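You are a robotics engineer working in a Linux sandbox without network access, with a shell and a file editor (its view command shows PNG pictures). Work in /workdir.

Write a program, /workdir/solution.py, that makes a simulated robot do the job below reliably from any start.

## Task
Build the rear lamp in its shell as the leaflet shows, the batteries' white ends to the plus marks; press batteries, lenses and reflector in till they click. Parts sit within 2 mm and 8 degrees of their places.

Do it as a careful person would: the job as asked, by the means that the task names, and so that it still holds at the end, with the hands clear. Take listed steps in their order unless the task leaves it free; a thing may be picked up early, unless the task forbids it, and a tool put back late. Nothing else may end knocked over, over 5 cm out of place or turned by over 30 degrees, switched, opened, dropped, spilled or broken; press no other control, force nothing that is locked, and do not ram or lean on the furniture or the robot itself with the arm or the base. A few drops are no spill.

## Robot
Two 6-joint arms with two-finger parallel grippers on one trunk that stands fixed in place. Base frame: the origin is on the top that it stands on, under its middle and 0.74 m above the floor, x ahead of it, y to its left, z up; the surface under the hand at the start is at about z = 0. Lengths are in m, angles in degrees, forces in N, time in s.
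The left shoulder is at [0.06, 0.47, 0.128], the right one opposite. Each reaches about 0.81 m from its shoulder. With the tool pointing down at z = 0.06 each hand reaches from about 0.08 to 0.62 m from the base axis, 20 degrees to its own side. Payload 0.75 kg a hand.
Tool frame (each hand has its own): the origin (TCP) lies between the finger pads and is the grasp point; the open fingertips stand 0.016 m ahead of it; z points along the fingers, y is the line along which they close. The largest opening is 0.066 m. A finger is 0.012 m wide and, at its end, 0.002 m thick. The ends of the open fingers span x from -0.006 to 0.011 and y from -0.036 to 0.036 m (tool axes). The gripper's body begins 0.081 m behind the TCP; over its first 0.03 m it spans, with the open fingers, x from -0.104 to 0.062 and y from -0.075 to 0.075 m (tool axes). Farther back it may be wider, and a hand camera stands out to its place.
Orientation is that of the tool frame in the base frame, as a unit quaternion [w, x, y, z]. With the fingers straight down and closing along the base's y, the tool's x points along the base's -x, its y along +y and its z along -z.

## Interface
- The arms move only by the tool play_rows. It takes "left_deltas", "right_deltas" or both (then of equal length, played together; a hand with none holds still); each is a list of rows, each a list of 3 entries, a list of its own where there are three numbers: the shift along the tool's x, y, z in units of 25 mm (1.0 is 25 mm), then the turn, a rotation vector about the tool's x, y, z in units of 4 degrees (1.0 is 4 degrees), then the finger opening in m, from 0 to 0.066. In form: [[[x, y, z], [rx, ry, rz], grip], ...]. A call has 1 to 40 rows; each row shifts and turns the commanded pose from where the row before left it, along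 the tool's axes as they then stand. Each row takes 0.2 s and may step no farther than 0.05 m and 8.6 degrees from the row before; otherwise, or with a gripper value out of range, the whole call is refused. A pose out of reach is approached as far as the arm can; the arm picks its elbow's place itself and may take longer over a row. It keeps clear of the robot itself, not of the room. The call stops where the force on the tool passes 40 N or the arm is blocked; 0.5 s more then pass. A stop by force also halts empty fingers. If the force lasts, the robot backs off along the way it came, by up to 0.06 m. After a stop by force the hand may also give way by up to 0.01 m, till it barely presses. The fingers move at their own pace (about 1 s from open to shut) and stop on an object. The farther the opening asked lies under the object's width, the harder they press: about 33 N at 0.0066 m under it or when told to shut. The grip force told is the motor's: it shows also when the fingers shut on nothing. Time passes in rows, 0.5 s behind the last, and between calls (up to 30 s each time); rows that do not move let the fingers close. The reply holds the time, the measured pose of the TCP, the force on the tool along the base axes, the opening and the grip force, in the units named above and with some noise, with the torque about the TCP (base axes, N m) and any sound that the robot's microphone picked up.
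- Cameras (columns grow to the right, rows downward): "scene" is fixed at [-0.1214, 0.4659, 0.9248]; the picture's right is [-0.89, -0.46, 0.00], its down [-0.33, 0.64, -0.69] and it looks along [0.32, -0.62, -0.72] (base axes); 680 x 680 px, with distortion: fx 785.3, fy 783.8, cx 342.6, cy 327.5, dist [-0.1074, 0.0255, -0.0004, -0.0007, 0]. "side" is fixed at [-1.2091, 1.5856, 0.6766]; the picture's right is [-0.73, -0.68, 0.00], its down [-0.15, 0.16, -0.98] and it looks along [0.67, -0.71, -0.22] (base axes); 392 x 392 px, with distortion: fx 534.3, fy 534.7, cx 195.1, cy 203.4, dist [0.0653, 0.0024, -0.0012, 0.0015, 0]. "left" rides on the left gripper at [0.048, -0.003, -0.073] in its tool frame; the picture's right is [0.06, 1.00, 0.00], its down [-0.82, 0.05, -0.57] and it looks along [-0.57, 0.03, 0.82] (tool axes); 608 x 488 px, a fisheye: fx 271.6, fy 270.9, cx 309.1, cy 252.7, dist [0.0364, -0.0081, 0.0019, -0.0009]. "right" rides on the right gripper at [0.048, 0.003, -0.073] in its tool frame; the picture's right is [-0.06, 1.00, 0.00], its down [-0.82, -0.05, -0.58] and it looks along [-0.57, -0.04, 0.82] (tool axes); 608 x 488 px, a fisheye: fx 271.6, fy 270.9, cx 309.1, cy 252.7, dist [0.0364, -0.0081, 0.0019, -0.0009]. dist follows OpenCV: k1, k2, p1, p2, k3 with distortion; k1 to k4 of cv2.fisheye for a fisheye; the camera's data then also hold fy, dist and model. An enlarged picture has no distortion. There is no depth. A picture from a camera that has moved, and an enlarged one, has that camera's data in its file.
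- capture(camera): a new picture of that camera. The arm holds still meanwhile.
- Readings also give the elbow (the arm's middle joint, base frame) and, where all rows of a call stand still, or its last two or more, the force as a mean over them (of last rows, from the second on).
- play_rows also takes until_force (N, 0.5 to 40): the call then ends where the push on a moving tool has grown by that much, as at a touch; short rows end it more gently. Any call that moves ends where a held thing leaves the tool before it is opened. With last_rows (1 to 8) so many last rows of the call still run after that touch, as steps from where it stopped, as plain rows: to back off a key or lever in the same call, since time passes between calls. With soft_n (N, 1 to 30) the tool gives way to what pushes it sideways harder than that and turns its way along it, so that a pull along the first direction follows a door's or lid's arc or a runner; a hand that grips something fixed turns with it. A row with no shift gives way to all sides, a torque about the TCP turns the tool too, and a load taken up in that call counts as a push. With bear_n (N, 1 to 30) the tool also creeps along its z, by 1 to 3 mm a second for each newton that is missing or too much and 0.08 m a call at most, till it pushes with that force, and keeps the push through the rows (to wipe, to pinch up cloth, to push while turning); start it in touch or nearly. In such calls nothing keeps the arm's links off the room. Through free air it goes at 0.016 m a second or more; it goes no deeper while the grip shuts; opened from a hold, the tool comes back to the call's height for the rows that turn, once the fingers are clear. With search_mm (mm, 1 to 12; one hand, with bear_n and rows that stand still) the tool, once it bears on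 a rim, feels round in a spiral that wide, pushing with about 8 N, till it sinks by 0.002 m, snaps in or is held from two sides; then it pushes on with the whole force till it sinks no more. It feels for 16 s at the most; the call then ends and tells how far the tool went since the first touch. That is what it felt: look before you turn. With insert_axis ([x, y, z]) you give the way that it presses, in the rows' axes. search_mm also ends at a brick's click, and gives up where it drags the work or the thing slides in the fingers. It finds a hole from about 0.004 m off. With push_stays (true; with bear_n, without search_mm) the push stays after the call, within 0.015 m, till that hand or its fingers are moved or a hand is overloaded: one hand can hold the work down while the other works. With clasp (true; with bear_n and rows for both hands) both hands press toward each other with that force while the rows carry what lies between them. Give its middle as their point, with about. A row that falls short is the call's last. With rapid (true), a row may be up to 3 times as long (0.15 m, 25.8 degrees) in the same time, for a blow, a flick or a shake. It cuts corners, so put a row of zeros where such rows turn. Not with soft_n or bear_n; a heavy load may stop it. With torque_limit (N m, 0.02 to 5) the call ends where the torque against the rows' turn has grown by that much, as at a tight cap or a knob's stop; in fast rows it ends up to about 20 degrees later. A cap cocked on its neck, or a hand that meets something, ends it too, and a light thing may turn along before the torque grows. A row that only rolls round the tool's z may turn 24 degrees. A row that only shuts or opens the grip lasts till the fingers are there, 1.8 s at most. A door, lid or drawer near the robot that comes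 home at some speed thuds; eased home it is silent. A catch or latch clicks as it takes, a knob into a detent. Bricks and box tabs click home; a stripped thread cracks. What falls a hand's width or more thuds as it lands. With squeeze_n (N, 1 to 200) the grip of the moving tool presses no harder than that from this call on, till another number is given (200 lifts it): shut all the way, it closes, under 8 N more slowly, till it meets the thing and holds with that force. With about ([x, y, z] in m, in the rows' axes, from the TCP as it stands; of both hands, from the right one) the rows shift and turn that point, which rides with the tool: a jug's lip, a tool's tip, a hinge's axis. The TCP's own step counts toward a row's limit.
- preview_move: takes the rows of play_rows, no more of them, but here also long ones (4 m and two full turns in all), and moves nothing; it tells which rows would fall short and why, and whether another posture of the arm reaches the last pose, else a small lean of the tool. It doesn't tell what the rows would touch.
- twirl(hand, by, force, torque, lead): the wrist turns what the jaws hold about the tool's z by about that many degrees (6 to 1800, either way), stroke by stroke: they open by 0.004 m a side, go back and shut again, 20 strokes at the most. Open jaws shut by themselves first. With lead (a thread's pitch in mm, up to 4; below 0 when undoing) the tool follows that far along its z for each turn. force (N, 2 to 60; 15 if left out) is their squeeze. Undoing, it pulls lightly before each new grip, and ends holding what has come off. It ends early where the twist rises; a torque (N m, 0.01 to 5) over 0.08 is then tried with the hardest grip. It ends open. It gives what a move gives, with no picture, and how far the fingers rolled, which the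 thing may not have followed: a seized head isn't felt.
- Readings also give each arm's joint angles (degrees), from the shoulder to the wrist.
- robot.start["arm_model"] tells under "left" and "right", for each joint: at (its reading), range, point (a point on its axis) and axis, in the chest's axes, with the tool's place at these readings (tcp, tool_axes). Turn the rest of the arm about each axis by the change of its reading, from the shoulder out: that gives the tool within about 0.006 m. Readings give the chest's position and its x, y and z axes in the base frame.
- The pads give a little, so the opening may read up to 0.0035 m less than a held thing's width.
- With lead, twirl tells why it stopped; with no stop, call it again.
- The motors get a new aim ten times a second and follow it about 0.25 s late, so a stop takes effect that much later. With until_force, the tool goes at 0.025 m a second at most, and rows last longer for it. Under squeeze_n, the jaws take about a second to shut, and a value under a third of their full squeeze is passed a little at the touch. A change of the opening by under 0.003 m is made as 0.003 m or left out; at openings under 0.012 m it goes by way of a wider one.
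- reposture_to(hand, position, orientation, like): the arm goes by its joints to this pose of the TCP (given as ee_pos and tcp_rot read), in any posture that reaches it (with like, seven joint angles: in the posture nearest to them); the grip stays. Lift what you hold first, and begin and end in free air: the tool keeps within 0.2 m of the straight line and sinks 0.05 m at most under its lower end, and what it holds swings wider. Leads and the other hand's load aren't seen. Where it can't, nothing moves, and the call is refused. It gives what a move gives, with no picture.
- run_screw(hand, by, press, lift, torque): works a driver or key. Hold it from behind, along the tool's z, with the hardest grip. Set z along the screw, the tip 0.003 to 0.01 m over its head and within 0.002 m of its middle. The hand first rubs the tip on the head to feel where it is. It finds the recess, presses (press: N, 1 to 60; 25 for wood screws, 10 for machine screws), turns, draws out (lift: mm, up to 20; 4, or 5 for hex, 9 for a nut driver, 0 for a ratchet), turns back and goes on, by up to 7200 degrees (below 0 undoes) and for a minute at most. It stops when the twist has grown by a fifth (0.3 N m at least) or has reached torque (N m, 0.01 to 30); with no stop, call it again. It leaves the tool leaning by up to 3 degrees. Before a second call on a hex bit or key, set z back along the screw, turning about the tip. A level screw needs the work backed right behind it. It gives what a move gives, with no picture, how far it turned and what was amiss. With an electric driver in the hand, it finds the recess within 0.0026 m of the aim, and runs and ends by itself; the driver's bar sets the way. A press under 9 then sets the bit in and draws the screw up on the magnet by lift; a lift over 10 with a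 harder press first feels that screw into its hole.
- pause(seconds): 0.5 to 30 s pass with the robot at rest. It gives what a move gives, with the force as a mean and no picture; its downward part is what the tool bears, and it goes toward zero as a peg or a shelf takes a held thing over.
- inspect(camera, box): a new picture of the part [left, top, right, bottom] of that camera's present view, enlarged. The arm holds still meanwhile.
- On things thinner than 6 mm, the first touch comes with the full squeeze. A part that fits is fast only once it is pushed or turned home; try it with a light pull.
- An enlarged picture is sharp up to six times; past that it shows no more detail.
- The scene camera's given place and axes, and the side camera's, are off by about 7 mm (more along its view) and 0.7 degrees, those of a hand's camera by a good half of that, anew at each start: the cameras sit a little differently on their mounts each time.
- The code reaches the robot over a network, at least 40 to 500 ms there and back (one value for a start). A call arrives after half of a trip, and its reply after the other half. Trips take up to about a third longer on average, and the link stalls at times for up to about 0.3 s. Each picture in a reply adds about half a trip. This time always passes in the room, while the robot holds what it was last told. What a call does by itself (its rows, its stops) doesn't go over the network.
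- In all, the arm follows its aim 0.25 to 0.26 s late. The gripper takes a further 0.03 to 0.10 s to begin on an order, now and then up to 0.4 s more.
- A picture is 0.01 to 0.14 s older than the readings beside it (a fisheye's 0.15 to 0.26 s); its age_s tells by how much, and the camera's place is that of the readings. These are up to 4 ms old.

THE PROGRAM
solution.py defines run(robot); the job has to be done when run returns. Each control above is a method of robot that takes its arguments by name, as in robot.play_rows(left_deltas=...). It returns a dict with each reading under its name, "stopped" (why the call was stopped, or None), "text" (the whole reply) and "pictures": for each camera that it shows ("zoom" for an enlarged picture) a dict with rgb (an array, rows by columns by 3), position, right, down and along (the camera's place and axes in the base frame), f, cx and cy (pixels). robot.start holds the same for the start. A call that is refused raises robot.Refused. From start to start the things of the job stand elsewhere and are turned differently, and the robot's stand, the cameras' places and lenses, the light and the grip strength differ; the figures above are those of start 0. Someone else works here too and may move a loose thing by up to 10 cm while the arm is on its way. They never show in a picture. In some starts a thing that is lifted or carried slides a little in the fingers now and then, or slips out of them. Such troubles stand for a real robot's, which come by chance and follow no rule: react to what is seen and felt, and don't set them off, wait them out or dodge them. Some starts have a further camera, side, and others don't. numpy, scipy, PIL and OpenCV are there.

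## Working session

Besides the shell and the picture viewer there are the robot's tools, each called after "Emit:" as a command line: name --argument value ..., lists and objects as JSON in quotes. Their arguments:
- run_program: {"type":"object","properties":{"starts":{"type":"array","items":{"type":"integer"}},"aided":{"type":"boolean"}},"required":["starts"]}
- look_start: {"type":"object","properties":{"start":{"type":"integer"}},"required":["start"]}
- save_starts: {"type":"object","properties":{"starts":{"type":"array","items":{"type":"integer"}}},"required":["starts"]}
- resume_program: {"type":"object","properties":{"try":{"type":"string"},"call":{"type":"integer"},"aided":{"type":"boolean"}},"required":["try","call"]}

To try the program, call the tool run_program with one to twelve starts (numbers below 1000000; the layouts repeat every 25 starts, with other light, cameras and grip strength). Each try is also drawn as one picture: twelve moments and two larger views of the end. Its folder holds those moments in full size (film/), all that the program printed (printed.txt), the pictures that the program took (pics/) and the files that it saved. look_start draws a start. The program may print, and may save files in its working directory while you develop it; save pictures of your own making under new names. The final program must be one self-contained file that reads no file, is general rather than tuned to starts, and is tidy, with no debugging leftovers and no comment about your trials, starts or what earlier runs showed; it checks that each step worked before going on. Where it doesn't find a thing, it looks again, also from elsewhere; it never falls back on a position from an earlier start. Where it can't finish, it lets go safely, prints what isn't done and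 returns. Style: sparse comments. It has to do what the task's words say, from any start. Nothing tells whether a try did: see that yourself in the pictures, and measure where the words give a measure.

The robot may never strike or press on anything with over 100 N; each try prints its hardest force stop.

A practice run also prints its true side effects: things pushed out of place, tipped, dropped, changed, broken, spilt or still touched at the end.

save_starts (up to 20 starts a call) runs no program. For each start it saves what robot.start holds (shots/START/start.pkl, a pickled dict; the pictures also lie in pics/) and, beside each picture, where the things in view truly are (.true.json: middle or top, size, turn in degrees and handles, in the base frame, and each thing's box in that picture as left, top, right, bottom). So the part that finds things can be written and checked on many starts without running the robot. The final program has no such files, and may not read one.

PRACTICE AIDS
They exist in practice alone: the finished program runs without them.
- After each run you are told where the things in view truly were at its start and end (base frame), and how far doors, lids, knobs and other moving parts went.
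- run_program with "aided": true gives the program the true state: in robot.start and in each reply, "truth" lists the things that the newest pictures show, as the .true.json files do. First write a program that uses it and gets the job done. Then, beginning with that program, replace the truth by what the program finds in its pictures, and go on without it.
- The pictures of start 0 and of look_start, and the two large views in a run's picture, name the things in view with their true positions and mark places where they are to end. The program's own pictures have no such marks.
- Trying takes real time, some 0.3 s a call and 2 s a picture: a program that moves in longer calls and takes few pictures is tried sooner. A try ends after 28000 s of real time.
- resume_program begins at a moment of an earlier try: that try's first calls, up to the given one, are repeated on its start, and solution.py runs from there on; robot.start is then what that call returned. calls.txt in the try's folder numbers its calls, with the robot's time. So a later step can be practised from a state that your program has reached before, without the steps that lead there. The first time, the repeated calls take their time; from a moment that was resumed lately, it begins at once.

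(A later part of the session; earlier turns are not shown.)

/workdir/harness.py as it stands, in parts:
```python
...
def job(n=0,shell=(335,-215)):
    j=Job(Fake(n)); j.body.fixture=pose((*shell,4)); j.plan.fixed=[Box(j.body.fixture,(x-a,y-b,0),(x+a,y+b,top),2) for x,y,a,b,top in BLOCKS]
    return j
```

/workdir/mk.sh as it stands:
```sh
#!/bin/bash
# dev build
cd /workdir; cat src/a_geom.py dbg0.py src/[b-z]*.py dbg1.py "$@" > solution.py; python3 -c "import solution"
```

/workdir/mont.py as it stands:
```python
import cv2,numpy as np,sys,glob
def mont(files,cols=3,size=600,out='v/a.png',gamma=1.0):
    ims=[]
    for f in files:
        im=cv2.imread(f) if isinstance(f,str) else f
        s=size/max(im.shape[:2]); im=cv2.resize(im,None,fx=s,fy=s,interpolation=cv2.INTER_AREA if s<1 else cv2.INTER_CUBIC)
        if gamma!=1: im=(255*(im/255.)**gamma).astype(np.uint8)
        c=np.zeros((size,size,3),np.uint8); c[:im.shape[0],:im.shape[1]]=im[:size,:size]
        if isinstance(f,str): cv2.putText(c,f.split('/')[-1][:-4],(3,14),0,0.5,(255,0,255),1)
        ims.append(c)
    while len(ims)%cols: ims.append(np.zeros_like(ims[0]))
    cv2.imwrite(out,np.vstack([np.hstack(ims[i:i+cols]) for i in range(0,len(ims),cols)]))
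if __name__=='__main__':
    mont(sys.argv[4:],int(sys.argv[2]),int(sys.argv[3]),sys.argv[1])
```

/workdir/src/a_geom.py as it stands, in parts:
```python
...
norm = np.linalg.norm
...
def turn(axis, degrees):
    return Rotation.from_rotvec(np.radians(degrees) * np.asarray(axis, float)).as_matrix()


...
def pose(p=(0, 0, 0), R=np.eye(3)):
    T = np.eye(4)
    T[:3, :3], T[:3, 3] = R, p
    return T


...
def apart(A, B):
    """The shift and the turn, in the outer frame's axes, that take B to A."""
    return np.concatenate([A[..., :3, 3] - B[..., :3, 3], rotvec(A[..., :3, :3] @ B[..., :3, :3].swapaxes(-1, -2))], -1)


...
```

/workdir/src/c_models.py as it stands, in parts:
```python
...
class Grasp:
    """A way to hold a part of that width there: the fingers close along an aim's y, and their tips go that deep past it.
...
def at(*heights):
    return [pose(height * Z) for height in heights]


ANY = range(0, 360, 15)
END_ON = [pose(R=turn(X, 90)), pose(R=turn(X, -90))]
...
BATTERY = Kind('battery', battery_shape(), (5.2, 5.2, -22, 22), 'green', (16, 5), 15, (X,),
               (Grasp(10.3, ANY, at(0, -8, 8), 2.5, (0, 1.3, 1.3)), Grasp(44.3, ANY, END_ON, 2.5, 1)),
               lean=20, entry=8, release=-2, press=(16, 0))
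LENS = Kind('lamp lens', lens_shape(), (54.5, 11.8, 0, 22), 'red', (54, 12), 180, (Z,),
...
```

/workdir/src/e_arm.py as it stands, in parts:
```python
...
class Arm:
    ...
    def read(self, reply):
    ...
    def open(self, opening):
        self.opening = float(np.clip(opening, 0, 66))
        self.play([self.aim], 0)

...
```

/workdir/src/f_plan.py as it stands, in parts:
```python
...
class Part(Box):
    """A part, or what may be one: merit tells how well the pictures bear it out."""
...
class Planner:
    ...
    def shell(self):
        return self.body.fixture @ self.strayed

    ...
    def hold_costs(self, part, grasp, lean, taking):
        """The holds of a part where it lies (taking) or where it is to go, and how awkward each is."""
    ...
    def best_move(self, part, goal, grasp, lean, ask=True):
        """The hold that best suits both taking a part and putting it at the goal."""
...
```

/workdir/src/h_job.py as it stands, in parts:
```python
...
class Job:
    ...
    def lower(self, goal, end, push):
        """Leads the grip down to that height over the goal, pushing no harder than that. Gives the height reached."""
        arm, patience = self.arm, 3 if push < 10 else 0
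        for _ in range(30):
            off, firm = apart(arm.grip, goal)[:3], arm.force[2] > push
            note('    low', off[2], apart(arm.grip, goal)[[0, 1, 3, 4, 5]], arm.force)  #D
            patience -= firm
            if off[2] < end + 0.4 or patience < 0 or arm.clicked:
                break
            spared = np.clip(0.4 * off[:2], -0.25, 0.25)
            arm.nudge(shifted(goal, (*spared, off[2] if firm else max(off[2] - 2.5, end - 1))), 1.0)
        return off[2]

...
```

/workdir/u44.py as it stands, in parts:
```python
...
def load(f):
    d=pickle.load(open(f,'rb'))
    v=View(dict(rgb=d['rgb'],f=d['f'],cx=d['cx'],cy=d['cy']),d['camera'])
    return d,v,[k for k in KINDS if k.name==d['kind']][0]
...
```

```bash
cd /workdir && awk '$1>=95 && $1<=136' runs/040_start18/log.txt | grep -v preview | cut -c1-170
```

```text
 95   shell 0.79 [ 0.5   0.01  0.15  0.03 -0.   -0.02]
 96   held 0.73 [-0.01  0.02 -0.06  0.   -0.23  0.03]
 96   held 0.73 [-0.01  0.02 -0.05  0.   -0.23  0.03]
 96   held 0.73 [-0.01  0.02 -0.05  0.   -0.23  0.03]
 96     low 14.27 [-0.8  -1.03 -0.4   0.28 -0.29] [-3.8 -4.   0.7]
 96     low 12.25 [-1.06 -0.54 -0.15  0.06 -0.09] [3.7 1.7 2.7]
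 96     low 9.56 [-0.69 -0.13 -0.19  0.09 -0.08] [-1.   0.2  3.3]
 96     low 9.35 [-0.68 -0.21 -0.18  0.08 -0.09] [ 0.2 -0.1  2.2]
 96     low 9.35 [-0.68 -0.21 -0.18  0.08 -0.09] [ 0.2 -0.1  2.2]
 96     low 7.31 [ 1.11 -0.12  0.32 -0.13  0.09] [1.5 1.2 2.8]
 96     low 5.01 [ 1.    0.19  0.32 -0.11  0.02] [1.4 0.7 3.6]
 96     low 3.50 [ 0.88  0.06  0.   -0.5   0.11] [0.  0.7 5.6]
 96     low 2.63 [ 0.64  0.03 -0.06 -0.39  0.1 ] [-1.1 -0.7  3.4]
 96    REPLY ['heard: snap'] None
 96     low -0.55 [ 0.13  0.03 -0.03  0.27  0.36] [-4.3 -2.9  4.9]
 96     low -0.55 [0. 0. 0. 0. 0.] [-4.3 -2.9  4.9]
 97   ways [(0.27, [-0.0, -1.0, 0.0]), (0.11, [0.0, 1.0, -0.1])]
 97 battery [ 231.34 -376.48    8.47] cost 4.76 tilt 6.95
 98   over 0.65 [ 0.11 -0.38 -1.03  0.72 -0.02 -0.05]
 98   at [-0.98  1.62 -0.47  0.23  0.01  0.25] [ 0.   0.5 16. ]
 98   width 9.10 33.40 [ 0.69  1.52 -0.59  0.22 -0.17  0.02]
 99   held 0.62 [-0.22  0.05  0.13  0.02 -1.52  0.21]
 99   held 0.62 [-0.21  0.05  0.11  0.02 -1.51  0.21]
 99   held 0.62 [-0.21  0.05  0.11  0.02 -1.52  0.21]
100   shell 0.74 [ 0.77  0.47 -0.11 -0.08  0.02  0.01]
101   held 0.68 [ 0.29  0.15 -0.59  0.04  0.79  0.18]
101   held 0.68 [ 0.3   0.15 -0.61  0.04  0.82  0.18]
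101   held 0.68 [ 0.3   0.15 -0.61  0.04  0.82  0.18]
101     low 19.99 [-0.59 -3.25  0.61  0.28 -0.15] [0.7 0.8 3.5]
101     low 14.72 [-2.76 -1.57 -0.32  0.35 -0.3 ] [-5.4 -5.4 -0.6]
102   shell 0.71 [ 0.52  0.42 -0.17 -0.1   0.02 -0.03]
103   held 0.68 [ 0.07  0.   -0.22 -0.    0.11 -0.06]
103   held 0.68 [ 0.08  0.   -0.22 -0.    0.11 -0.05]
103   held 0.68 [ 0.08  0.   -0.22 -0.    0.12 -0.05]
103     low 14.97 [-2.51 -1.44 -0.19  0.35 -0.21] [-5.4 -5.4 -0.6]
104   shell 0.71 [ 0.43  0.29 -0.23 -0.11  0.03 -0.02]
105   held 0.68 [-0. -0.  0. -0. -0. -0.]
105   held 0.68 [-0.   -0.    0.   -0.   -0.01 -0.  ]
105   held 0.68 [-0.   -0.    0.   -0.   -0.01 -0.  ]
105     low 15.04 [-2.42 -1.32 -0.19  0.34 -0.21] [-5.4 -5.4 -0.6]
106   shell 0.71 [ 0.33  0.17 -0.3  -0.11  0.02 -0.04]
107   held 0.68 [ 0.01 -0.   -0.02 -0.    0.03  0.01]
107   held 0.68 [ 0.01 -0.   -0.02 -0.    0.03  0.01]
107   held 0.68 [ 0.01 -0.   -0.02 -0.    0.03  0.01]
107     low 15.12 [-2.33 -1.19 -0.15  0.34 -0.2 ] [-5.4 -5.4 -0.6]
107     low 15.12 [-2.33 -1.19 -0.15  0.34 -0.2 ] [-5.4 -5.4 -0.6]
107     low 11.84 [ 0.04 -0.23 -0.37  0.25  0.32] [-4.3 -5.   1.3]
107     low 11.19 [ 1.48  1.23  0.04 -0.23 -0.16] [0.3 1.  2.8]
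107     low 6.69 [ 0.93  0.69 -0.25  0.   -0.18] [2.4 1.7 5.4]
107     low 16.12 [-0.28 -1.06 -0.1   0.07 -0.08] [ 0.   0.8 -5.9]
107     low 10.54 [-2.54 -1.35 -0.46  0.53  0.36] [0.7 0.3 2. ]
107     low 7.70 [-0.28  0.82 -0.05 -0.05 -0.15] [1.  1.  2.5]
107     low 7.70 [-0.28  0.82 -0.05 -0.05 -0.15] [1.  1.  2.5]
107     low 5.69 [-0.94  0.03 -0.06 -0.01  0.3 ] [1.6 1.3 3.4]
107     low 4.30 [-0.29 -0.48 -0.11  0.07  0.02] [-2.6 -2.5  4.5]
107     low 4.09 [ 0.04 -0.15 -0.02 -0.03  0.04] [-3.3 -1.5 11.5]
107     low 4.09 [ 0.04 -0.15 -0.02 -0.03  0.04] [-3.7 -1.3 12.2]
107     low 4.09 [ 0.03 -0.05  0.01 -0.02  0.03] [-3.2 -2.1 12.4]
107     low 4.09 [ 0.03  0.05  0.02 -0.03  0.03] [-3.8 -1.2 12.7]
108   held 0.70 [ 0.84 -0.19 -1.74 -0.06  2.24 -0.25]
108   held 0.70 [ 0.88 -0.19 -1.82 -0.06  2.34 -0.25]
108   held 0.70 [ 0.89 -0.19 -1.83 -0.06  2.35 -0.25]
108   engaged [0.23 0.5  1.75] [-0.17  1.03  5.76]
108     low 4.09 [0. 0. 0. 0. 0.] [-3.8 -1.2 12.7]
108     low 3.98 [ 0.11 -0.08  0.02 -0.03 -0.01] [-5.3 -4.9 15.7]
108     low 3.88 [ 0.31  0.05  0.11 -0.11  0.13] [-3.7 -2.7 21. ]
108     low 3.88 [ 0.44  0.08  0.19 -0.24  0.17] [-4.1 -2.9 23.3]
108     low 3.77 [ 0.9   0.29  0.24 -0.17  0.47] [-12.9 -13.6  22.1]
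108     low 3.77 [ 1.01  0.37  0.22 -0.21  0.5 ] [-14.5 -15.9  26.4]
108    REPLY ['stopped in row 6 (right hand): the force on the tool passed its limit at 40 N (the readings are from after the stop); the commanded pose is now the measure
108 TROUBLE the arm stopped: stopped in row 6 (right hand): the force on the tool passed its limit at 40 N (the readings are from after the stop); the commanded pose is n
109   held 0.56 [-1.18 -0.07  2.15 -0.04 -2.35 -0.22]
109   held 0.56 [-1.22 -0.08  2.25 -0.04 -2.48 -0.21]
109   held 0.56 [-1.23 -0.08  2.26 -0.04 -2.49 -0.21]
109     low 12.79 [ 2.06  0.12 -2.01 -0.08  0.04] [1.4 0.7 4. ]
109     low 11.83 [ 0.27  0.55  0.08 -0.32  0.22] [ 4.8  3.6 -0.2]
109     low 8.05 [-0.18  0.14 -0.07 -0.01 -0.06] [-0.4  0.6  3.7]
109     low 5.16 [-0.26  0.2  -0.13  0.23  0.03] [1.  1.1 4.6]
109     low 3.59 [-0.21 -0.38 -0.09  0.24 -0.12] [1.1 1.1 4.3]
109     low 1.28 [-0.37 -0.04 -0.16  0.39  0.04] [ 0.8 -0.2  2.7]
109     low 0.26 [ 0.38 -0.38 -0.08 -0.14  0.54] [-1.7  1.5 19.1]
109     low 0.25 [ 0.38 -0.39 -0.08 -0.13  0.27] [-8.  -3.1 11. ]
109     low 0.24 [ 0.47 -0.32  0.18  0.09 -0.35] [-5.4 -3.7  9.5]
109     low 0.26 [ 0.66 -0.31  0.19  0.07 -0.39] [-5.5 -3.1  8.1]
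110   shell 0.76 [ 0.39  0.47  0.12 -0.05  0.08  0.01]
110   fitted 0.58 [-0.16  0.15  0.2   0.12 -1.51  0.14] circuit board
110   fitted 0.59 [-0.05  0.11  0.14  0.34 -2.53  0.25] circuit board
111   shell 0.78 [ 0.21  0.46 -0.16 -0.08  0.09  0.06]
112   fitted 0.80 [-0.09  0.28  0.53  0.21 -0.7   0.  ] mirror cup
112   fitted 0.80 [-0.13  0.28  0.62  0.21 -0.69  0.  ] mirror cup
113   shell 0.79 [ 0.56  0.41 -0.11 -0.05  0.09 -0.03]
114   fitted 0.80 [-0.26  0.32  0.73  0.21 -0.77  0.  ] mirror cup
114   fitted 0.80 [-0.34  0.31  0.87  0.18 -0.73  0.  ] mirror cup
115   shell 0.79 [ 0.49  0.6  -0.04 -0.06  0.09  0.  ]
116   fitted 0.70 [-0.06  0.23  1.25  0.27 -0.15  0.  ] button
116   fitted 0.69 [-0.31  0.24  1.84  0.26 -0.27  0.  ] button
117   ways [(0.27, [-0.0, -1.0, 0.0]), (0.11, [0.0, 1.0, -0.1])]
117 battery [ 232.55 -376.54    8.21] cost 4.73 tilt 7.41
118   over 0.66 [ 0.32 -0.14 -0.58  1.26 -0.05 -0.15]
118   at [-0.46  0.21 -0.82 -0.15 -0.01 -0.03] [1.3 0.3 3.5]
118   at [-0.26  0.41 -0.64 -0.12 -0.04 -0.03] [0.5 0.4 3.3]
118   width 8.90 33.00 [ 1.51  0.82 -0.3   0.31 -0.21 -0.22]
119   held 0.62 [-0.49  0.07  0.76  0.04 -1.    0.37]
119   held 0.62 [-0.51  0.07  0.8   0.04 -1.05  0.37]
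119   held 0.62 [-0.52  0.07  0.81  0.04 -1.06  0.37]
120   shell 0.70 [ 0.57  0.75 -0.23 -0.1   0.03  0.06]
121   held 0.66 [ 0.31  0.19 -0.72  0.03  0.69  0.11]
121   held 0.67 [ 0.33  0.18 -0.76  0.03  0.73  0.12]
121   held 0.67 [ 0.33  0.18 -0.76  0.03  0.74  0.12]
121     low 18.59 [-1.59 -1.22 -0.19  0.48  0.28] [-5.5 -4.9 -0.8]
121     low 14.53 [-0.58 -1.39 -0.51  0.14  0.23] [-0.4 -0.5  3.4]
122   shell 0.70 [ 0.62  0.49 -0.23 -0.08  0.04  0.04]
123   held 0.67 [ 0.   -0.03  0.05 -0.01  0.02 -0.07]
123   held 0.67 [ 0.   -0.03  0.06 -0.01  0.02 -0.07]
123   held 0.67 [ 0.   -0.03  0.06 -0.01  0.02 -0.07]
123     low 14.46 [-0.65 -1.12 -0.52  0.13  0.32] [-0.4 -0.5  3.4]
123     low 11.61 [-1.23  0.14 -0.28  0.34  0.14] [-0.2  0.1  2.9]
123     low 8.79 [ 0.29  0.95  0.23 -0.34 -0.12] [1.  0.7 1.7]
123     low 8.79 [ 0.29  0.95  0.23 -0.34 -0.12] [1.  0.7 1.7]
123     low 6.16 [ 0.17 -0.17  0.28  0.14  0.01] [0.7 1.8 3.1]
123     low 3.88 [ 0.36 -0.4   0.11  0.17  0.  ] [-0.4 -1.3  4. ]
123     low 3.42 [ 0.43 -0.23 -0.2  -0.49 -0.1 ] [ 1.7  0.2 12. ]
123     low 3.60 [ 0.54 -0.34 -0.19 -0.26  0.15] [-7.1 -7.5  5.9]
123     low 3.39 [ 0.58 -0.21 -0.05 -0.16  0.29] [-1.7 -1.9 14.6]
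123     low 3.56 [ 0.5  -0.25  0.25  0.29  0.32] [-3.3 -3.9  8.8]
123     low 3.49 [ 0.53 -0.3  -0.01  0.01  0.39] [-1.4 -1.  11.6]
124   held 0.71 [ 0.92 -0.21 -1.84 -0.07  2.12 -0.47]
124   held 0.71 [ 1.05 -0.21 -2.09 -0.07  2.41 -0.47]
124   held 0.71 [ 1.06 -0.21 -2.11 -0.07  2.43 -0.47]
124   engaged [0.66 0.57 1.63] [0.26 0.77 5.24]
124     low 3.49 [0. 0. 0. 0. 0.] [-1.4 -1.  11.6]
124     low 3.38 [-0.02  0.07 -0.1   0.01 -0.02] [-5.5 -5.8 15.2]
124     low 3.29 [-0.02  0.07 -0.1   0.01 -0.02] [-4.5 -5.6 19.1]
124     low 3.09 [ 0.12  0.09  0.22 -0.43 -0.17] [-5.9 -5.5 27. ]
124     low 3.19 [ 0.22  0.18 -0.09 -0.09  0.03] [ -9.5 -11.4  21. ]
124     low 3.09 [ 0.18  0.17 -0.09 -0.04  0.23] [ -8.9 -10.1  27. ]
124     low 2.90 [ 0.27 -0.03 -0.12 -0.04  0.22] [-7.6 -6.7 30.6]
125   shell 0.76 [ 0.58  0.83  0.18 -0.04  0.09 -0.01]
125   fitted 0.57 [-0.14  0.19  0.34  0.39 -1.82  0.13] circuit board
125   fitted 0.59 [-0.02  0.16  0.3   0.57 -3.09  0.18] circuit board
126   shell 0.77 [ 0.19  0.41 -0.11 -0.07  0.09  0.  ]
127   fitted 0.78 [-0.21  0.29  0.46  0.19 -0.46 -0.  ] mirror cup
127   fitted 0.78 [-0.25  0.29  0.55  0.19 -0.44  0.  ] mirror cup
128   shell 0.78 [ 0.73  0.48 -0.1  -0.05  0.09 -0.04]
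129   fitted 0.77 [-0.26  0.35  0.61  0.15 -0.54  0.  ] mirror cup
129   fitted 0.77 [-0.33  0.34  0.73  0.1  -0.49  0.  ] mirror cup
130   shell 0.78 [ 0.66  0.36  0.2  -0.06  0.09 -0.07]
131   fitted 0.69 [-0.01  0.38  1.32  0.3  -0.32  0.  ] button
131   fitted 0.69 [-0.31  0.37  2.02  0.28 -0.45  0.  ] button
132   shell 0.77 [ 0.67  0.51  0.06 -0.07  0.12 -0.1 ]
133   fitted 0.67 [ 0.56 -0.08  4.69 -0.48  0.01  0.51] battery
133   fitted 0.69 [ 0.38 -0.08  5.05 -0.98  0.01  0.26] battery
133     low 13.98 [ 0.91 -0.56 -0.12  0.11 -0.11] [0.8 0.5 3.5]
133     low 10.76 [ 0.49 -0.82 -0.08  0.08 -0.09] [ 0.8 -0.3  3.9]
133     low 9.85 [ 0.38 -0.83 -0.11  0.11 -0.09] [1.3 0.1 3.6]
133     low 6.98 [-0.26 -1.61 -0.19  0.14  0.05] [2.2 1.6 3.2]
133     low 4.95 [-0.06  0.75  0.39 -0.11  0.13] [0.8 1.1 2.5]
133     low 2.61 [ 0.26  0.37 -0.   -0.08  0.05] [-4.6 -4.5  0.5]
133     low 1.23 [ 1.12 -0.55 -0.09 -0.01  0.06] [-1.8 -1.   4.3]
133     low 0.46 [ 1.7   0.88  0.3  -0.2  -0.09] [1.3 0.4 5.2]
133     low -0.52 [ 1.59  0.71  0.38 -0.23 -0.15] [1.4 2.  7.4]
133     low -2.05 [ 1.18  0.32  0.41 -0.26  0.07] [-0.8 -0.2  6.3]
133     low -2.30 [ 1.23  0.44  0.18 -0.04 -0.04] [-3.1 -3.4  8.5]
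133    REPLY ['heard: snap'] None
133     low -4.19 [ 1.47  0.93 -0.1  -0.37 -0.18] [ 1.   0.  11.5]
134   shell 0.77 [ 0.76  0.49 -0.07 -0.1   0.13 -0.09]
135   fitted 0.75 [-0.21 -0.11  0.03 -2.19  0.    0.3 ] battery
135   fitted 0.75 [-0.24 -0.13  0.1  -2.55  0.02  0.13] battery
136   ways [(0.03, [0.0, -0.0, 1.0])]
```

```bash
cd /workdir && python3 mont.py v/a.png 3 520 runs/040_start18/o{098,105,108,124,133,135}.jpg
```

```text
(no output)
```

View /workdir/v/a.png

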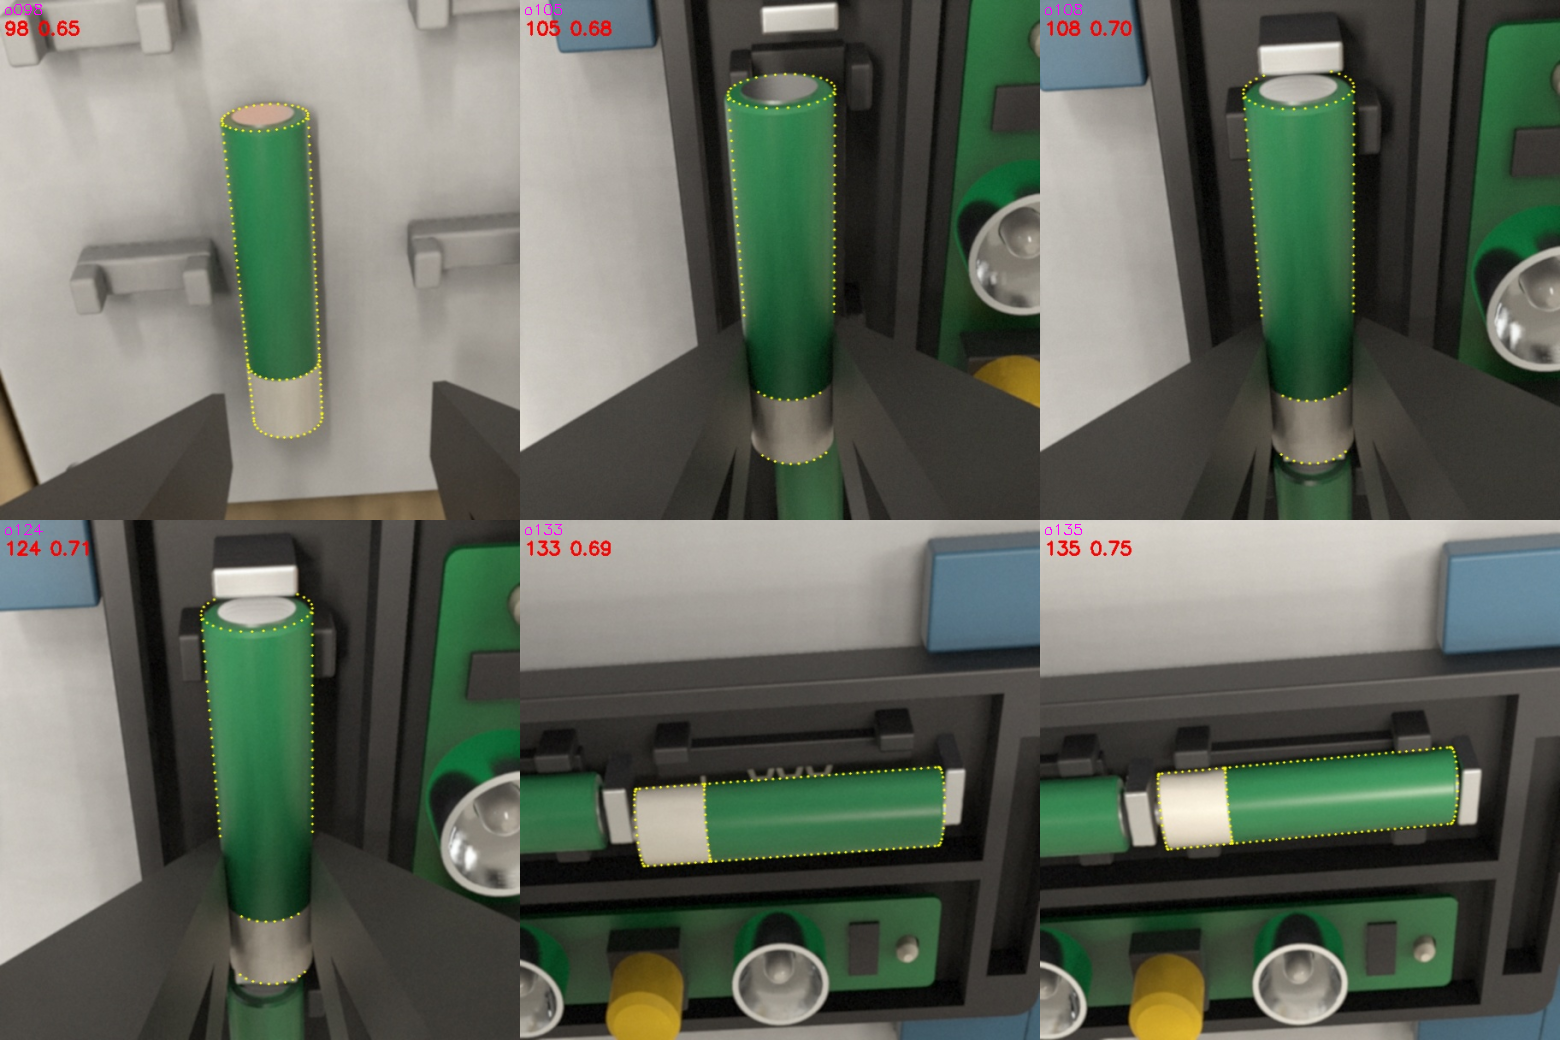

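```bash
cd /workdir && ls runs/036_start19/pics | grep -v json | wc -l; ls runs/036_start19/pics | head -8; python3 mont.py v/a.png 10 150 $(ls runs/036_start19/pics/*.png | sed -n 75,154p)
```

```text
212
000_left.json
000_left.png
000_right.json
000_right.png
000_scene.json
000_scene.png
000_side.json
000_side.png
```

View /workdir/v/a.png

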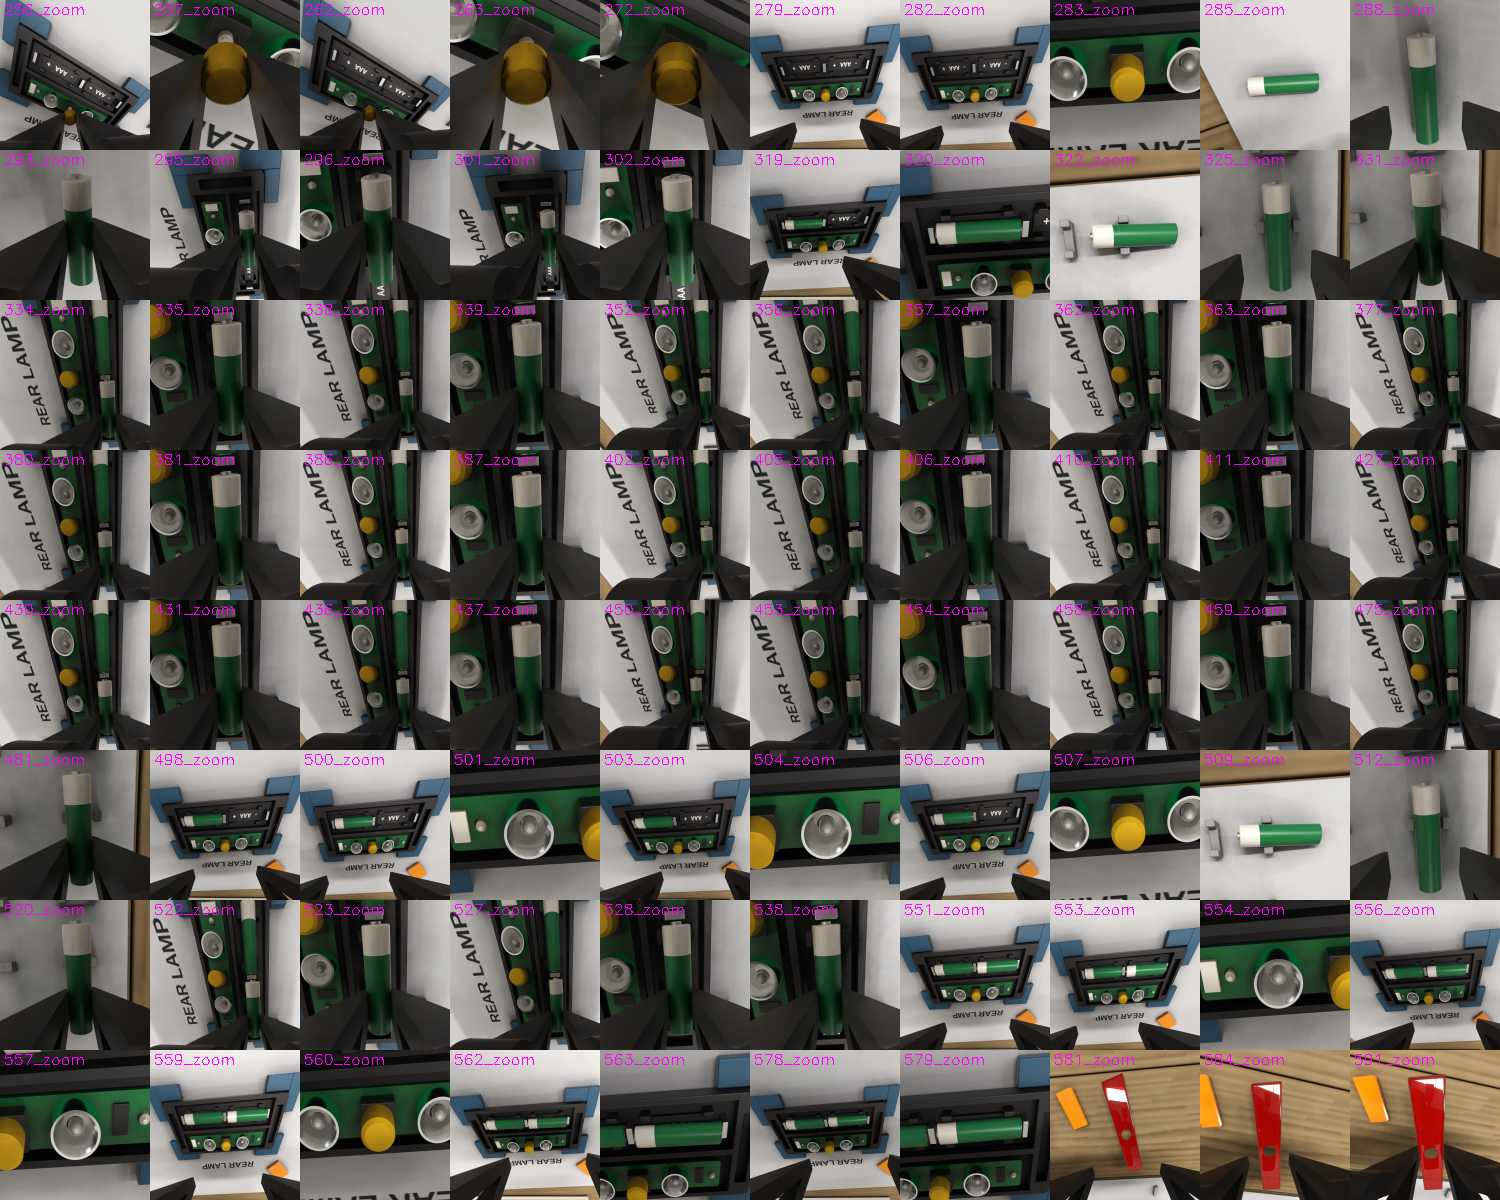

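```bash
cd /workdir && cat harness.py; cat u45.py | head -60; ls shots | tr '\n' ' '; grep -h " battery \[" runs/03[2-5]*/log.txt runs/040*/log.txt | awk '{print $(NF-2)}' | sort -n | tr '\n' ' '
```

```text
import pickle,numpy as np,solution as S
from solution import *
class Fake:
    def __init__(s,n=0): s.start=pickle.load(open(f'shots/{n}/start.pkl','rb'))
    def preview_move(s,**k): return {'text':'ok'}
S.note=lambda *a:None
def job(n=0,shell=(335,-215)):
    j=Job(Fake(n)); j.body.fixture=pose((*shell,4)); j.plan.fixed=[Box(j.body.fixture,(x-a,y-b,0),(x+a,y+b,top),2) for x,y,a,b,top in BLOCKS]
    return j
import glob,re,numpy as np
R=[]
for f in sorted(glob.glob('runs/0[23]*/log.txt')):
    if f[5:8]<'022': continue
    q=None; n=0; last=None
    for l in open(f):
        if 'preview' in l and 'every row' in l:
            m=re.search(r'\[([^\]]*)\]',l)
            if m and len(m.group(1).split())==6: q=np.array(m.group(1).split(),float)
        if '  over' in l: n=0
        if '  at ' in l: n+=1; last=np.array(re.search(r'\[([^\]]*)\]',l).group(1).split(),float)
        if '  width' in l and q is not None:
            w=np.array(re.search(r'\[([^\]]*)\]',l).group(1).split(),float)
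            R.append((q[2],n,abs(last[:3]).max(),abs(w[:3]).max(),f[5:-8],l[:3])); q=None
R.sort()
for r in R[:28]: print('%.0f n%d %.1f %.1f %s %s'%r)
for a in range(30,150,15):
    s=[r for r in R if a<=r[0]<a+15]
    if s: print(a,len(s),np.mean([r[1] for r in s]).round(1),np.max([r[2] for r in s]),np.max([r[3] for r in s]))
0 1 10 11 12 13 14 2 3 4 5 6 7 8 9 -395.04 -394.68 -380.82 -376.75 -376.34 -376.23 -375.89 -368.65 -365.12 -363.18 -362.27 -361.72 -360.64 -359.95 -359.87 -359.24 -358.07 -355.34 -353.86 -353.51 -353.33 -352.9 -351.93 -351.78 -350.89 -350.64 -350.35 -349.83 -348.67 -347.33 -346.26 -346.13 -345.57 -343.73 -340.55 -333.17 -332.31 -331.01 -330.56 -329.94 -321.2 -318.92 -317.49 -297.21 -297.02 -290.85 -289.1 -283.79 -283.44 -283.24 -278.32 -272.51 -258.62 -250.83 -250.32 -243.63 -242.05 -239.91 -232.76 -231.47 -227.76 -224.71 -218.67 -218.26 -215.34 -204.78 -203.26 -202.31 -198.79 -193.91 -188.77 -185.18 -181.86 -180.97 -179.29 -176.34 -176.26 -175.82 -173.92 -162.08 -160.65 -160.2 -160.19 -152.78 -130.99 -119.47 -114.14 -110.95 -106.74 -84.85 -84.67 -81.66 -66.06 -64.09 -58.77 -57.67 -57.19 -53.02 -52.64 -45.87 -45.76 -43.09 -37.42 -33.4 -29.83 -27.63 -12.58 -6.52 0.00 inf inf inf inf inf inf inf inf inf inf inf inf inf inf inf inf 0.01 0.01 0.01 0.01 0.01 0.01 0.01 0.01 0.01 0.01 0.01 0.01 0.02 0.02 0.02 0.02 0.02 0.02 0.03 0.03 0.03 0.03 0.03 0.09 0.09 0.10 0.11 0.14 0.28 0.28 0.42 0.51 0.52 0.52 0.59 0.65 0.66 1.22 1.32 1.33 1.46 1.48 1.5 1.61 2.2 2.5 2.84 2.86 3.24 3.27 4.13 4.73 4.76 5.1 5.29 5.4 5.7 5.8 6.1 6.1 6.3 6.3 7.6 7.7 7.96 8.4 9.1 9.74 10.2 10.83 11. 
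```

Emit:
save_starts --starts '[15,16,17,18,19,20,21,22,23,24]'

```text
shots/15: start.pkl, pics/000_scene.true.json, pics/000_right.true.json, pics/000_left.true.json, pics/000_side.true.json
shots/16: start.pkl, pics/000_scene.true.json, pics/000_right.true.json, pics/000_left.true.json, pics/000_side.true.json
shots/17: start.pkl, pics/000_scene.true.json, pics/000_right.true.json, pics/000_left.true.json, pics/000_side.true.json
shots/18: start.pkl, pics/000_scene.true.json, pics/000_right.true.json, pics/000_left.true.json, pics/000_side.true.json
shots/19: start.pkl, pics/000_scene.true.json, pics/000_right.true.json, pics/000_left.true.json, pics/000_side.true.json
shots/20: start.pkl, pics/000_scene.true.json, pics/000_right.true.json, pics/000_left.true.json, pics/000_side.true.json
shots/21: start.pkl, pics/000_scene.true.json, pics/000_right.true.json, pics/000_left.true.json, pics/000_side.true.json
shots/22: start.pkl, pics/000_scene.true.json, pics/000_right.true.json, pics/000_left.true.json, pics/000_side.true.json
shots/23: start.pkl, pics/000_scene.true.json, pics/000_right.true.json, pics/000_left.true.json, pics/000_side.true.json
shots/24: start.pkl, pics/000_scene.true.json, pics/000_right.true.json, pics/000_left.true.json, pics/000_side.true.json
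```

```bash
cd /workdir && python3 -c "
import json,glob
print(glob.glob('shots/3/pics/*'))
t=json.load(open('shots/3/pics/000_scene.true.json'))
t=t if isinstance(t,list) else t
print(str(t)[:1500])
"; grep -n "def resting" -A14 src/g_find.py; grep -l "true.json" u*.py | tail -3
```

```text
['shots/3/pics/000_scene.png', 'shots/3/pics/000_left.json', 'shots/3/pics/000_left.png', 'shots/3/pics/000_side.true.json', 'shots/3/pics/000_scene.json', 'shots/3/pics/000_scene.true.json', 'shots/3/pics/000_right.true.json', 'shots/3/pics/000_right.png', 'shots/3/pics/000_left.true.json', 'shots/3/pics/000_side.json', 'shots/3/pics/000_right.json', 'shots/3/pics/000_side.png']
{'time_s': 0.0, 'things': [{'name': 'circuit board', 'centre': [0.217, -0.177, 0.01], 'size': [0.098, 0.017, 0.013], 'yaw': 11.0, 'tilt': 0, 'foot_top_z': [0.004, 0.017], 'box': [293, 384, 342, 399]}, {'name': 'mirror cup', 'centre': [0.272, -0.503, 0.005], 'size': [0.014, 0.014, 0.01], 'yaw': -94.0, 'tilt': 0, 'foot_top_z': [0.0, 0.01], 'box': [358, 285, 365, 293]}, {'name': 'mirror cup', 'centre': [0.14, -0.242, 0.005], 'size': [0.014, 0.014, 0.01], 'yaw': 171.0, 'tilt': 0, 'foot_top_z': [0.0, 0.01], 'box': [363, 378, 370, 386]}, {'name': 'lamp button', 'centre': [0.176, -0.027, 0.006], 'size': [0.012, 0.012, 0.012], 'yaw': 91.0, 'tilt': 90, 'foot_top_z': [-0.001, 0.012], 'box': [296, 447, 304, 455]}, {'name': 'battery', 'centre': [0.218, -0.355, 0.014], 'size': [0.044, 0.01, 0.01], 'yaw': -90.0, 'tilt': 0, 'foot_top_z': [0.009, 0.019], 'box': [349, 325, 362, 341]}, {'name': 'side lens', 'centre': [0.096, -0.131, 0.003], 'size': [0.006, 0.039, 0.022], 'yaw': -174.0, 'tilt': 90, 'foot_top_z': [0.0, 0.006], 'box': [354, 418, 371, 438]}, {'name': 'battery', 'centre': [0.257, -0.247, 0.009], 'size': [0.044,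 0.01, 0.01], 'yaw': -119.0, 'tilt': 0, 'foot_top_z': [0.004, 0.014], 'box': [305, 355, 325, 367]}, {'name': 'side lens', 'centre': [0.245, -0.119, 0.007], 'size': [0.006, 0.039, 0.022], 'yaw': -3.0, 'tilt': 90, 'foot_top_z': [0.004, 0.01], 'box': [281, 396, 301, 415]}, {'name': 'lamp lens', 'centre': [0.431, 0.021, 0.016], 'size': [0.109, 0.024, 0.022], 'yaw': -139.0, 'tilt'
142:def resting(kind, up, place, yaw):
143-    """A part that lies over that place with this direction up and its length turned by yaw."""
144-    T = pose(R=turn(Z, yaw) @ (turn(X, 180) if up[2] < 0 else swing(up, Z)))
145-    T = shifted(T, place - carry(T, kind.middle))
146-    return shifted(T, Z * (place[2] - kind.bottom(T)))
147-
148-
149-def lying_doubt(kind, T, shift, tilt, yaw):
150-    """The doubt about a part that lies on the table; it tilts about its top, which is best seen."""
151-    top = kind.middle + T[2, :3] * (kind.high - kind.low) / 2
152-    doubts = doubt((shift, shift, min(shift, 3), tilt, tilt, yaw), pose(top, T[:3, :3].T))
153-    doubts[5] *= not kind.round
154-    return doubts
155-
156-
u11.py
```

```bash
cd /workdir && cat > u46.py <<'E'
from harness import *
import json,glob
opts={'8':Grasp(10.3, ANY, at(0, -8, 8), 2.5, (0, 1.3, 1.3)),'6':Grasp(10.3, ANY, at(0, -6, 6), 2.5, (0, 1, 1)),'5':Grasp(10.3, ANY, at(0, -5, 5), 2.5, (0, 0.7, 0.7)),'0':Grasp(10.3, ANY, at(0), 2.5),
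 'sp11':Grasp(10.3, ANY, at(-11,11), 2.5,1),'sp15':Grasp(10.3, ANY, at(-15,15), 2.5,1),'end':Grasp(44.3, ANY, END_ON, 2.5, 1)}
for n in range(25):
    th={}
    for f in glob.glob(f'shots/{n}/pics/*.true.json'):
        for t in json.load(open(f))['things']: th[(t['name'],tuple(t['centre']))]=t
    th=list(th.values())
    sh=[t for t in th if t['name']=='lamp shell'][0]['centre']
    j=job(n,(1000*sh[0],1000*sh[1]))
    for t in th:
        if t['name']!='battery': continue
        c=1000*np.array(t['centre']); out=[]
        for flip in 0,180:
            T=pose(c,turn(Z,t['yaw']+flip)@turn(Y,90)); p=Part(BATTERY,T); goal=j.plan.shell@j.steps[5].seat
            row=[]
            for k,g in opts.items():
                if k[0] in 'se':
                    row.append(f"{k}:{j.plan.hold_costs(p,g,52,True)[1].min():.1f}")
                else:
                    m=j.plan.best_move(p,goal,g,20,False); row.append(f"{k}:{m.cost:.1f}"+(f"/{m.hold[2,3]:.0f}" if m.hold is not None else ''))
            out.append(' '.join(row))
        if '0:0.' not in out[0] or '0:0.' not in out[1]: print(n,(c-[1000*sh[0],1000*sh[1],0]).round(),t['yaw'],'\n    ',out[0],'\n    ',out[1])
E
python3 u46.py
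```

```text
2 [-112. -145.   14.] -90.0 
     8:1.3/1 6:1.3/1 5:1.3/1 0:1.3/1 sp11:4.4 sp15:7.6 end:1.7 
     8:1.3/-1 6:1.3/-1 5:1.3/-1 0:1.3/-1 sp11:4.4 sp15:7.6 end:1.7
3 [-112. -145.   14.] -90.0 
     8:1.3/1 6:1.3/1 5:1.3/1 0:1.3/1 sp11:4.4 sp15:7.6 end:1.7 
     8:1.3/-1 6:1.3/-1 5:1.3/-1 0:1.3/-1 sp11:4.4 sp15:7.6 end:1.7
5 [ -51. -136.    9.] -88.0 
     8:2.9/8 6:2.3/6 5:1.8/5 0:7.7/1 sp11:1.3 sp15:3.8 end:1.1 
     8:2.9/-8 6:2.3/-6 5:1.8/-5 0:7.7/-1 sp11:1.3 sp15:3.8 end:1.1
6 [-112. -154.   14.] -90.0 
     8:2.1/1 6:2.1/1 5:2.1/1 0:2.1/1 sp11:2.0 sp15:1.9 end:12.5 
     8:2.1/-1 6:2.1/-1 5:2.1/-1 0:2.1/-1 sp11:2.0 sp15:1.9 end:12.5
7 [-112. -145.   14.] -90.0 
     8:1.3/1 6:1.3/1 5:1.3/1 0:1.3/1 sp11:4.4 sp15:7.6 end:1.7 
     8:1.3/-1 6:1.3/-1 5:1.3/-1 0:1.3/-1 sp11:4.4 sp15:7.6 end:1.7
8 [ -52. -157.    9.] -90.0 
     8:3.0/-8 6:4.5/-6 5:6.2/-6 0:6.6/0 sp11:1.3 sp15:1.3 end:3.5 
     8:3.0/8 6:4.5/6 5:6.2/6 0:6.6/0 sp11:1.3 sp15:1.3 end:3.5Traceback (most recent call last):
  File "/workdir/u46.py", line 10, in <module>
    sh=[t for t in th if t['name']=='lamp shell'][0]['centre']
       ~~~~~~~~~~~~~~~~~~~~~~~~~~~~~~~~~~~~~~~~~~^^^
IndexError: list index out of range
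```

```bash
cd /workdir && sed -i "s/^    sh=\[t for t in th if t\['name'\]=='lamp shell'\]\[0\]\['centre'\]/    sh=([t['centre'] for t in th if t['name']=='lamp shell']+[(.33,-.21)])[0]/; s/for n in range(25)/for n in range(9,25)/" u46.py && python3 u46.py
```

```text
9 [ -53. -159.    9.] -82.0 
     8:5.3/8 6:11.9/7 5:11.8/6 0:16.0/1 sp11:1.4 sp15:1.4 end:2.1 
     8:5.3/-8 6:11.9/-7 5:11.8/-6 0:16.0/-1 sp11:1.4 sp15:1.4 end:2.1
11 [ -49. -157.    9.] -100.0 
     8:2.9/-8 6:2.3/-6 5:2.4/-5 0:9.4/-0 sp11:1.2 sp15:1.4 end:1.2 
     8:2.9/8 6:2.3/6 5:2.4/5 0:9.4/0 sp11:1.2 sp15:1.4 end:1.2
12 [-108. -104.    9.] -98.0 
     8:1.3/1 6:1.3/1 5:1.3/1 0:1.3/1 sp11:1.8 sp15:1.7 end:24.1 
     8:1.3/-1 6:1.3/-1 5:1.3/-1 0:1.3/-1 sp11:1.8 sp15:1.7 end:24.1
13 [ -97. -127.    9.] -93.0 
     8:3.2/-8 6:4.2/-6 5:6.4/-6 0:7.7/0 sp11:1.4 sp15:1.4 end:1.5 
     8:3.2/8 6:4.2/6 5:6.4/6 0:7.7/-0 sp11:1.4 sp15:1.4 end:1.5
15 [-112. -145.   14.] -90.0 
     8:1.3/1 6:1.3/1 5:1.3/1 0:1.3/1 sp11:4.4 sp15:7.6 end:1.7 
     8:1.3/-1 6:1.3/-1 5:1.3/-1 0:1.3/-1 sp11:4.4 sp15:7.6 end:1.7
15 [ -67. -155.   14.] -97.0 
     8:3.1/-8 6:2.8/-6 5:2.8/-4 0:4.3/0 sp11:1.3 sp15:1.3 end:11.2 
     8:3.1/8 6:2.8/6 5:2.8/4 0:4.3/-0 sp11:1.3 sp15:1.3 end:11.2
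18 [ -95. -163.    9.] -91.0 
     8:4.5/8 6:4.4/6 5:4.7/6 0:10.2/0 sp11:2.3 sp15:1.8 end:1.6 
     8:4.5/-8 6:4.4/-6 5:4.7/-6 0:10.2/-0 sp11:2.3 sp15:1.8 end:1.6
19 [-112. -125.   14.] -90.0 
     8:2.2/1 6:2.2/1 5:2.2/1 0:2.2/1 sp11:1.5 sp15:1.5 end:1.6 
     8:2.2/-1 6:2.2/-1 5:2.2/-1 0:2.2/-1 sp11:1.5 sp15:1.5 end:1.6
20 [-112. -145.   14.] -90.0 
     8:1.3/1 6:1.3/1 5:1.3/1 0:1.3/1 sp11:4.4 sp15:7.6 end:1.7 
     8:1.3/-1 6:1.3/-1 5:1.3/-1 0:1.3/-1 sp11:4.4 sp15:7.6 end:1.7
21 [ -17. -137.    9.] -71.0 
     8:1.4/0 6:1.4/0 5:1.4/0 0:1.4/0 sp11:2.3 sp15:2.3 end:1.3 
     8:1.4/0 6:1.4/0 5:1.4/0 0:1.4/0 sp11:2.3 sp15:2.3 end:1.3
```

```bash
cd /workdir && python3 - <<'E'
def sub(f, a, b):
    s = open(f).read(); assert s.count(a) == 1, (f, a, s.count(a)); open(f, 'w').write(s.replace(a, b))
sub('src/c_models.py', '''               (Grasp(10.3, ANY, at(0, -8, 8), 2.5, (0, 1.3, 1.3)), Grasp(44.3, ANY, END_ON, 2.5, 1)),
               lean=20, entry=8, release=-2, press=(16, 0))''', '''               (Grasp(10.3, ANY, at(0, -5.5, 5.5), 2.5, (0, 1.2, 1.2)), Grasp(10.3, ANY, at(-11, 11), 2.5, 1),
                Grasp(44.3, ANY, END_ON, 2.5, 1.3)), lean=20, entry=8, release=-2, press=(16, 0))''')
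sub('src/h_job.py', '''            off, firm = apart(arm.grip, goal)[:3], arm.force[2] > push
''', '''            off, firm = apart(arm.grip, goal)[:3], arm.force[2] > push or norm(arm.force) > 33
''')
E
./mk.sh
```

```text
(no output)
```

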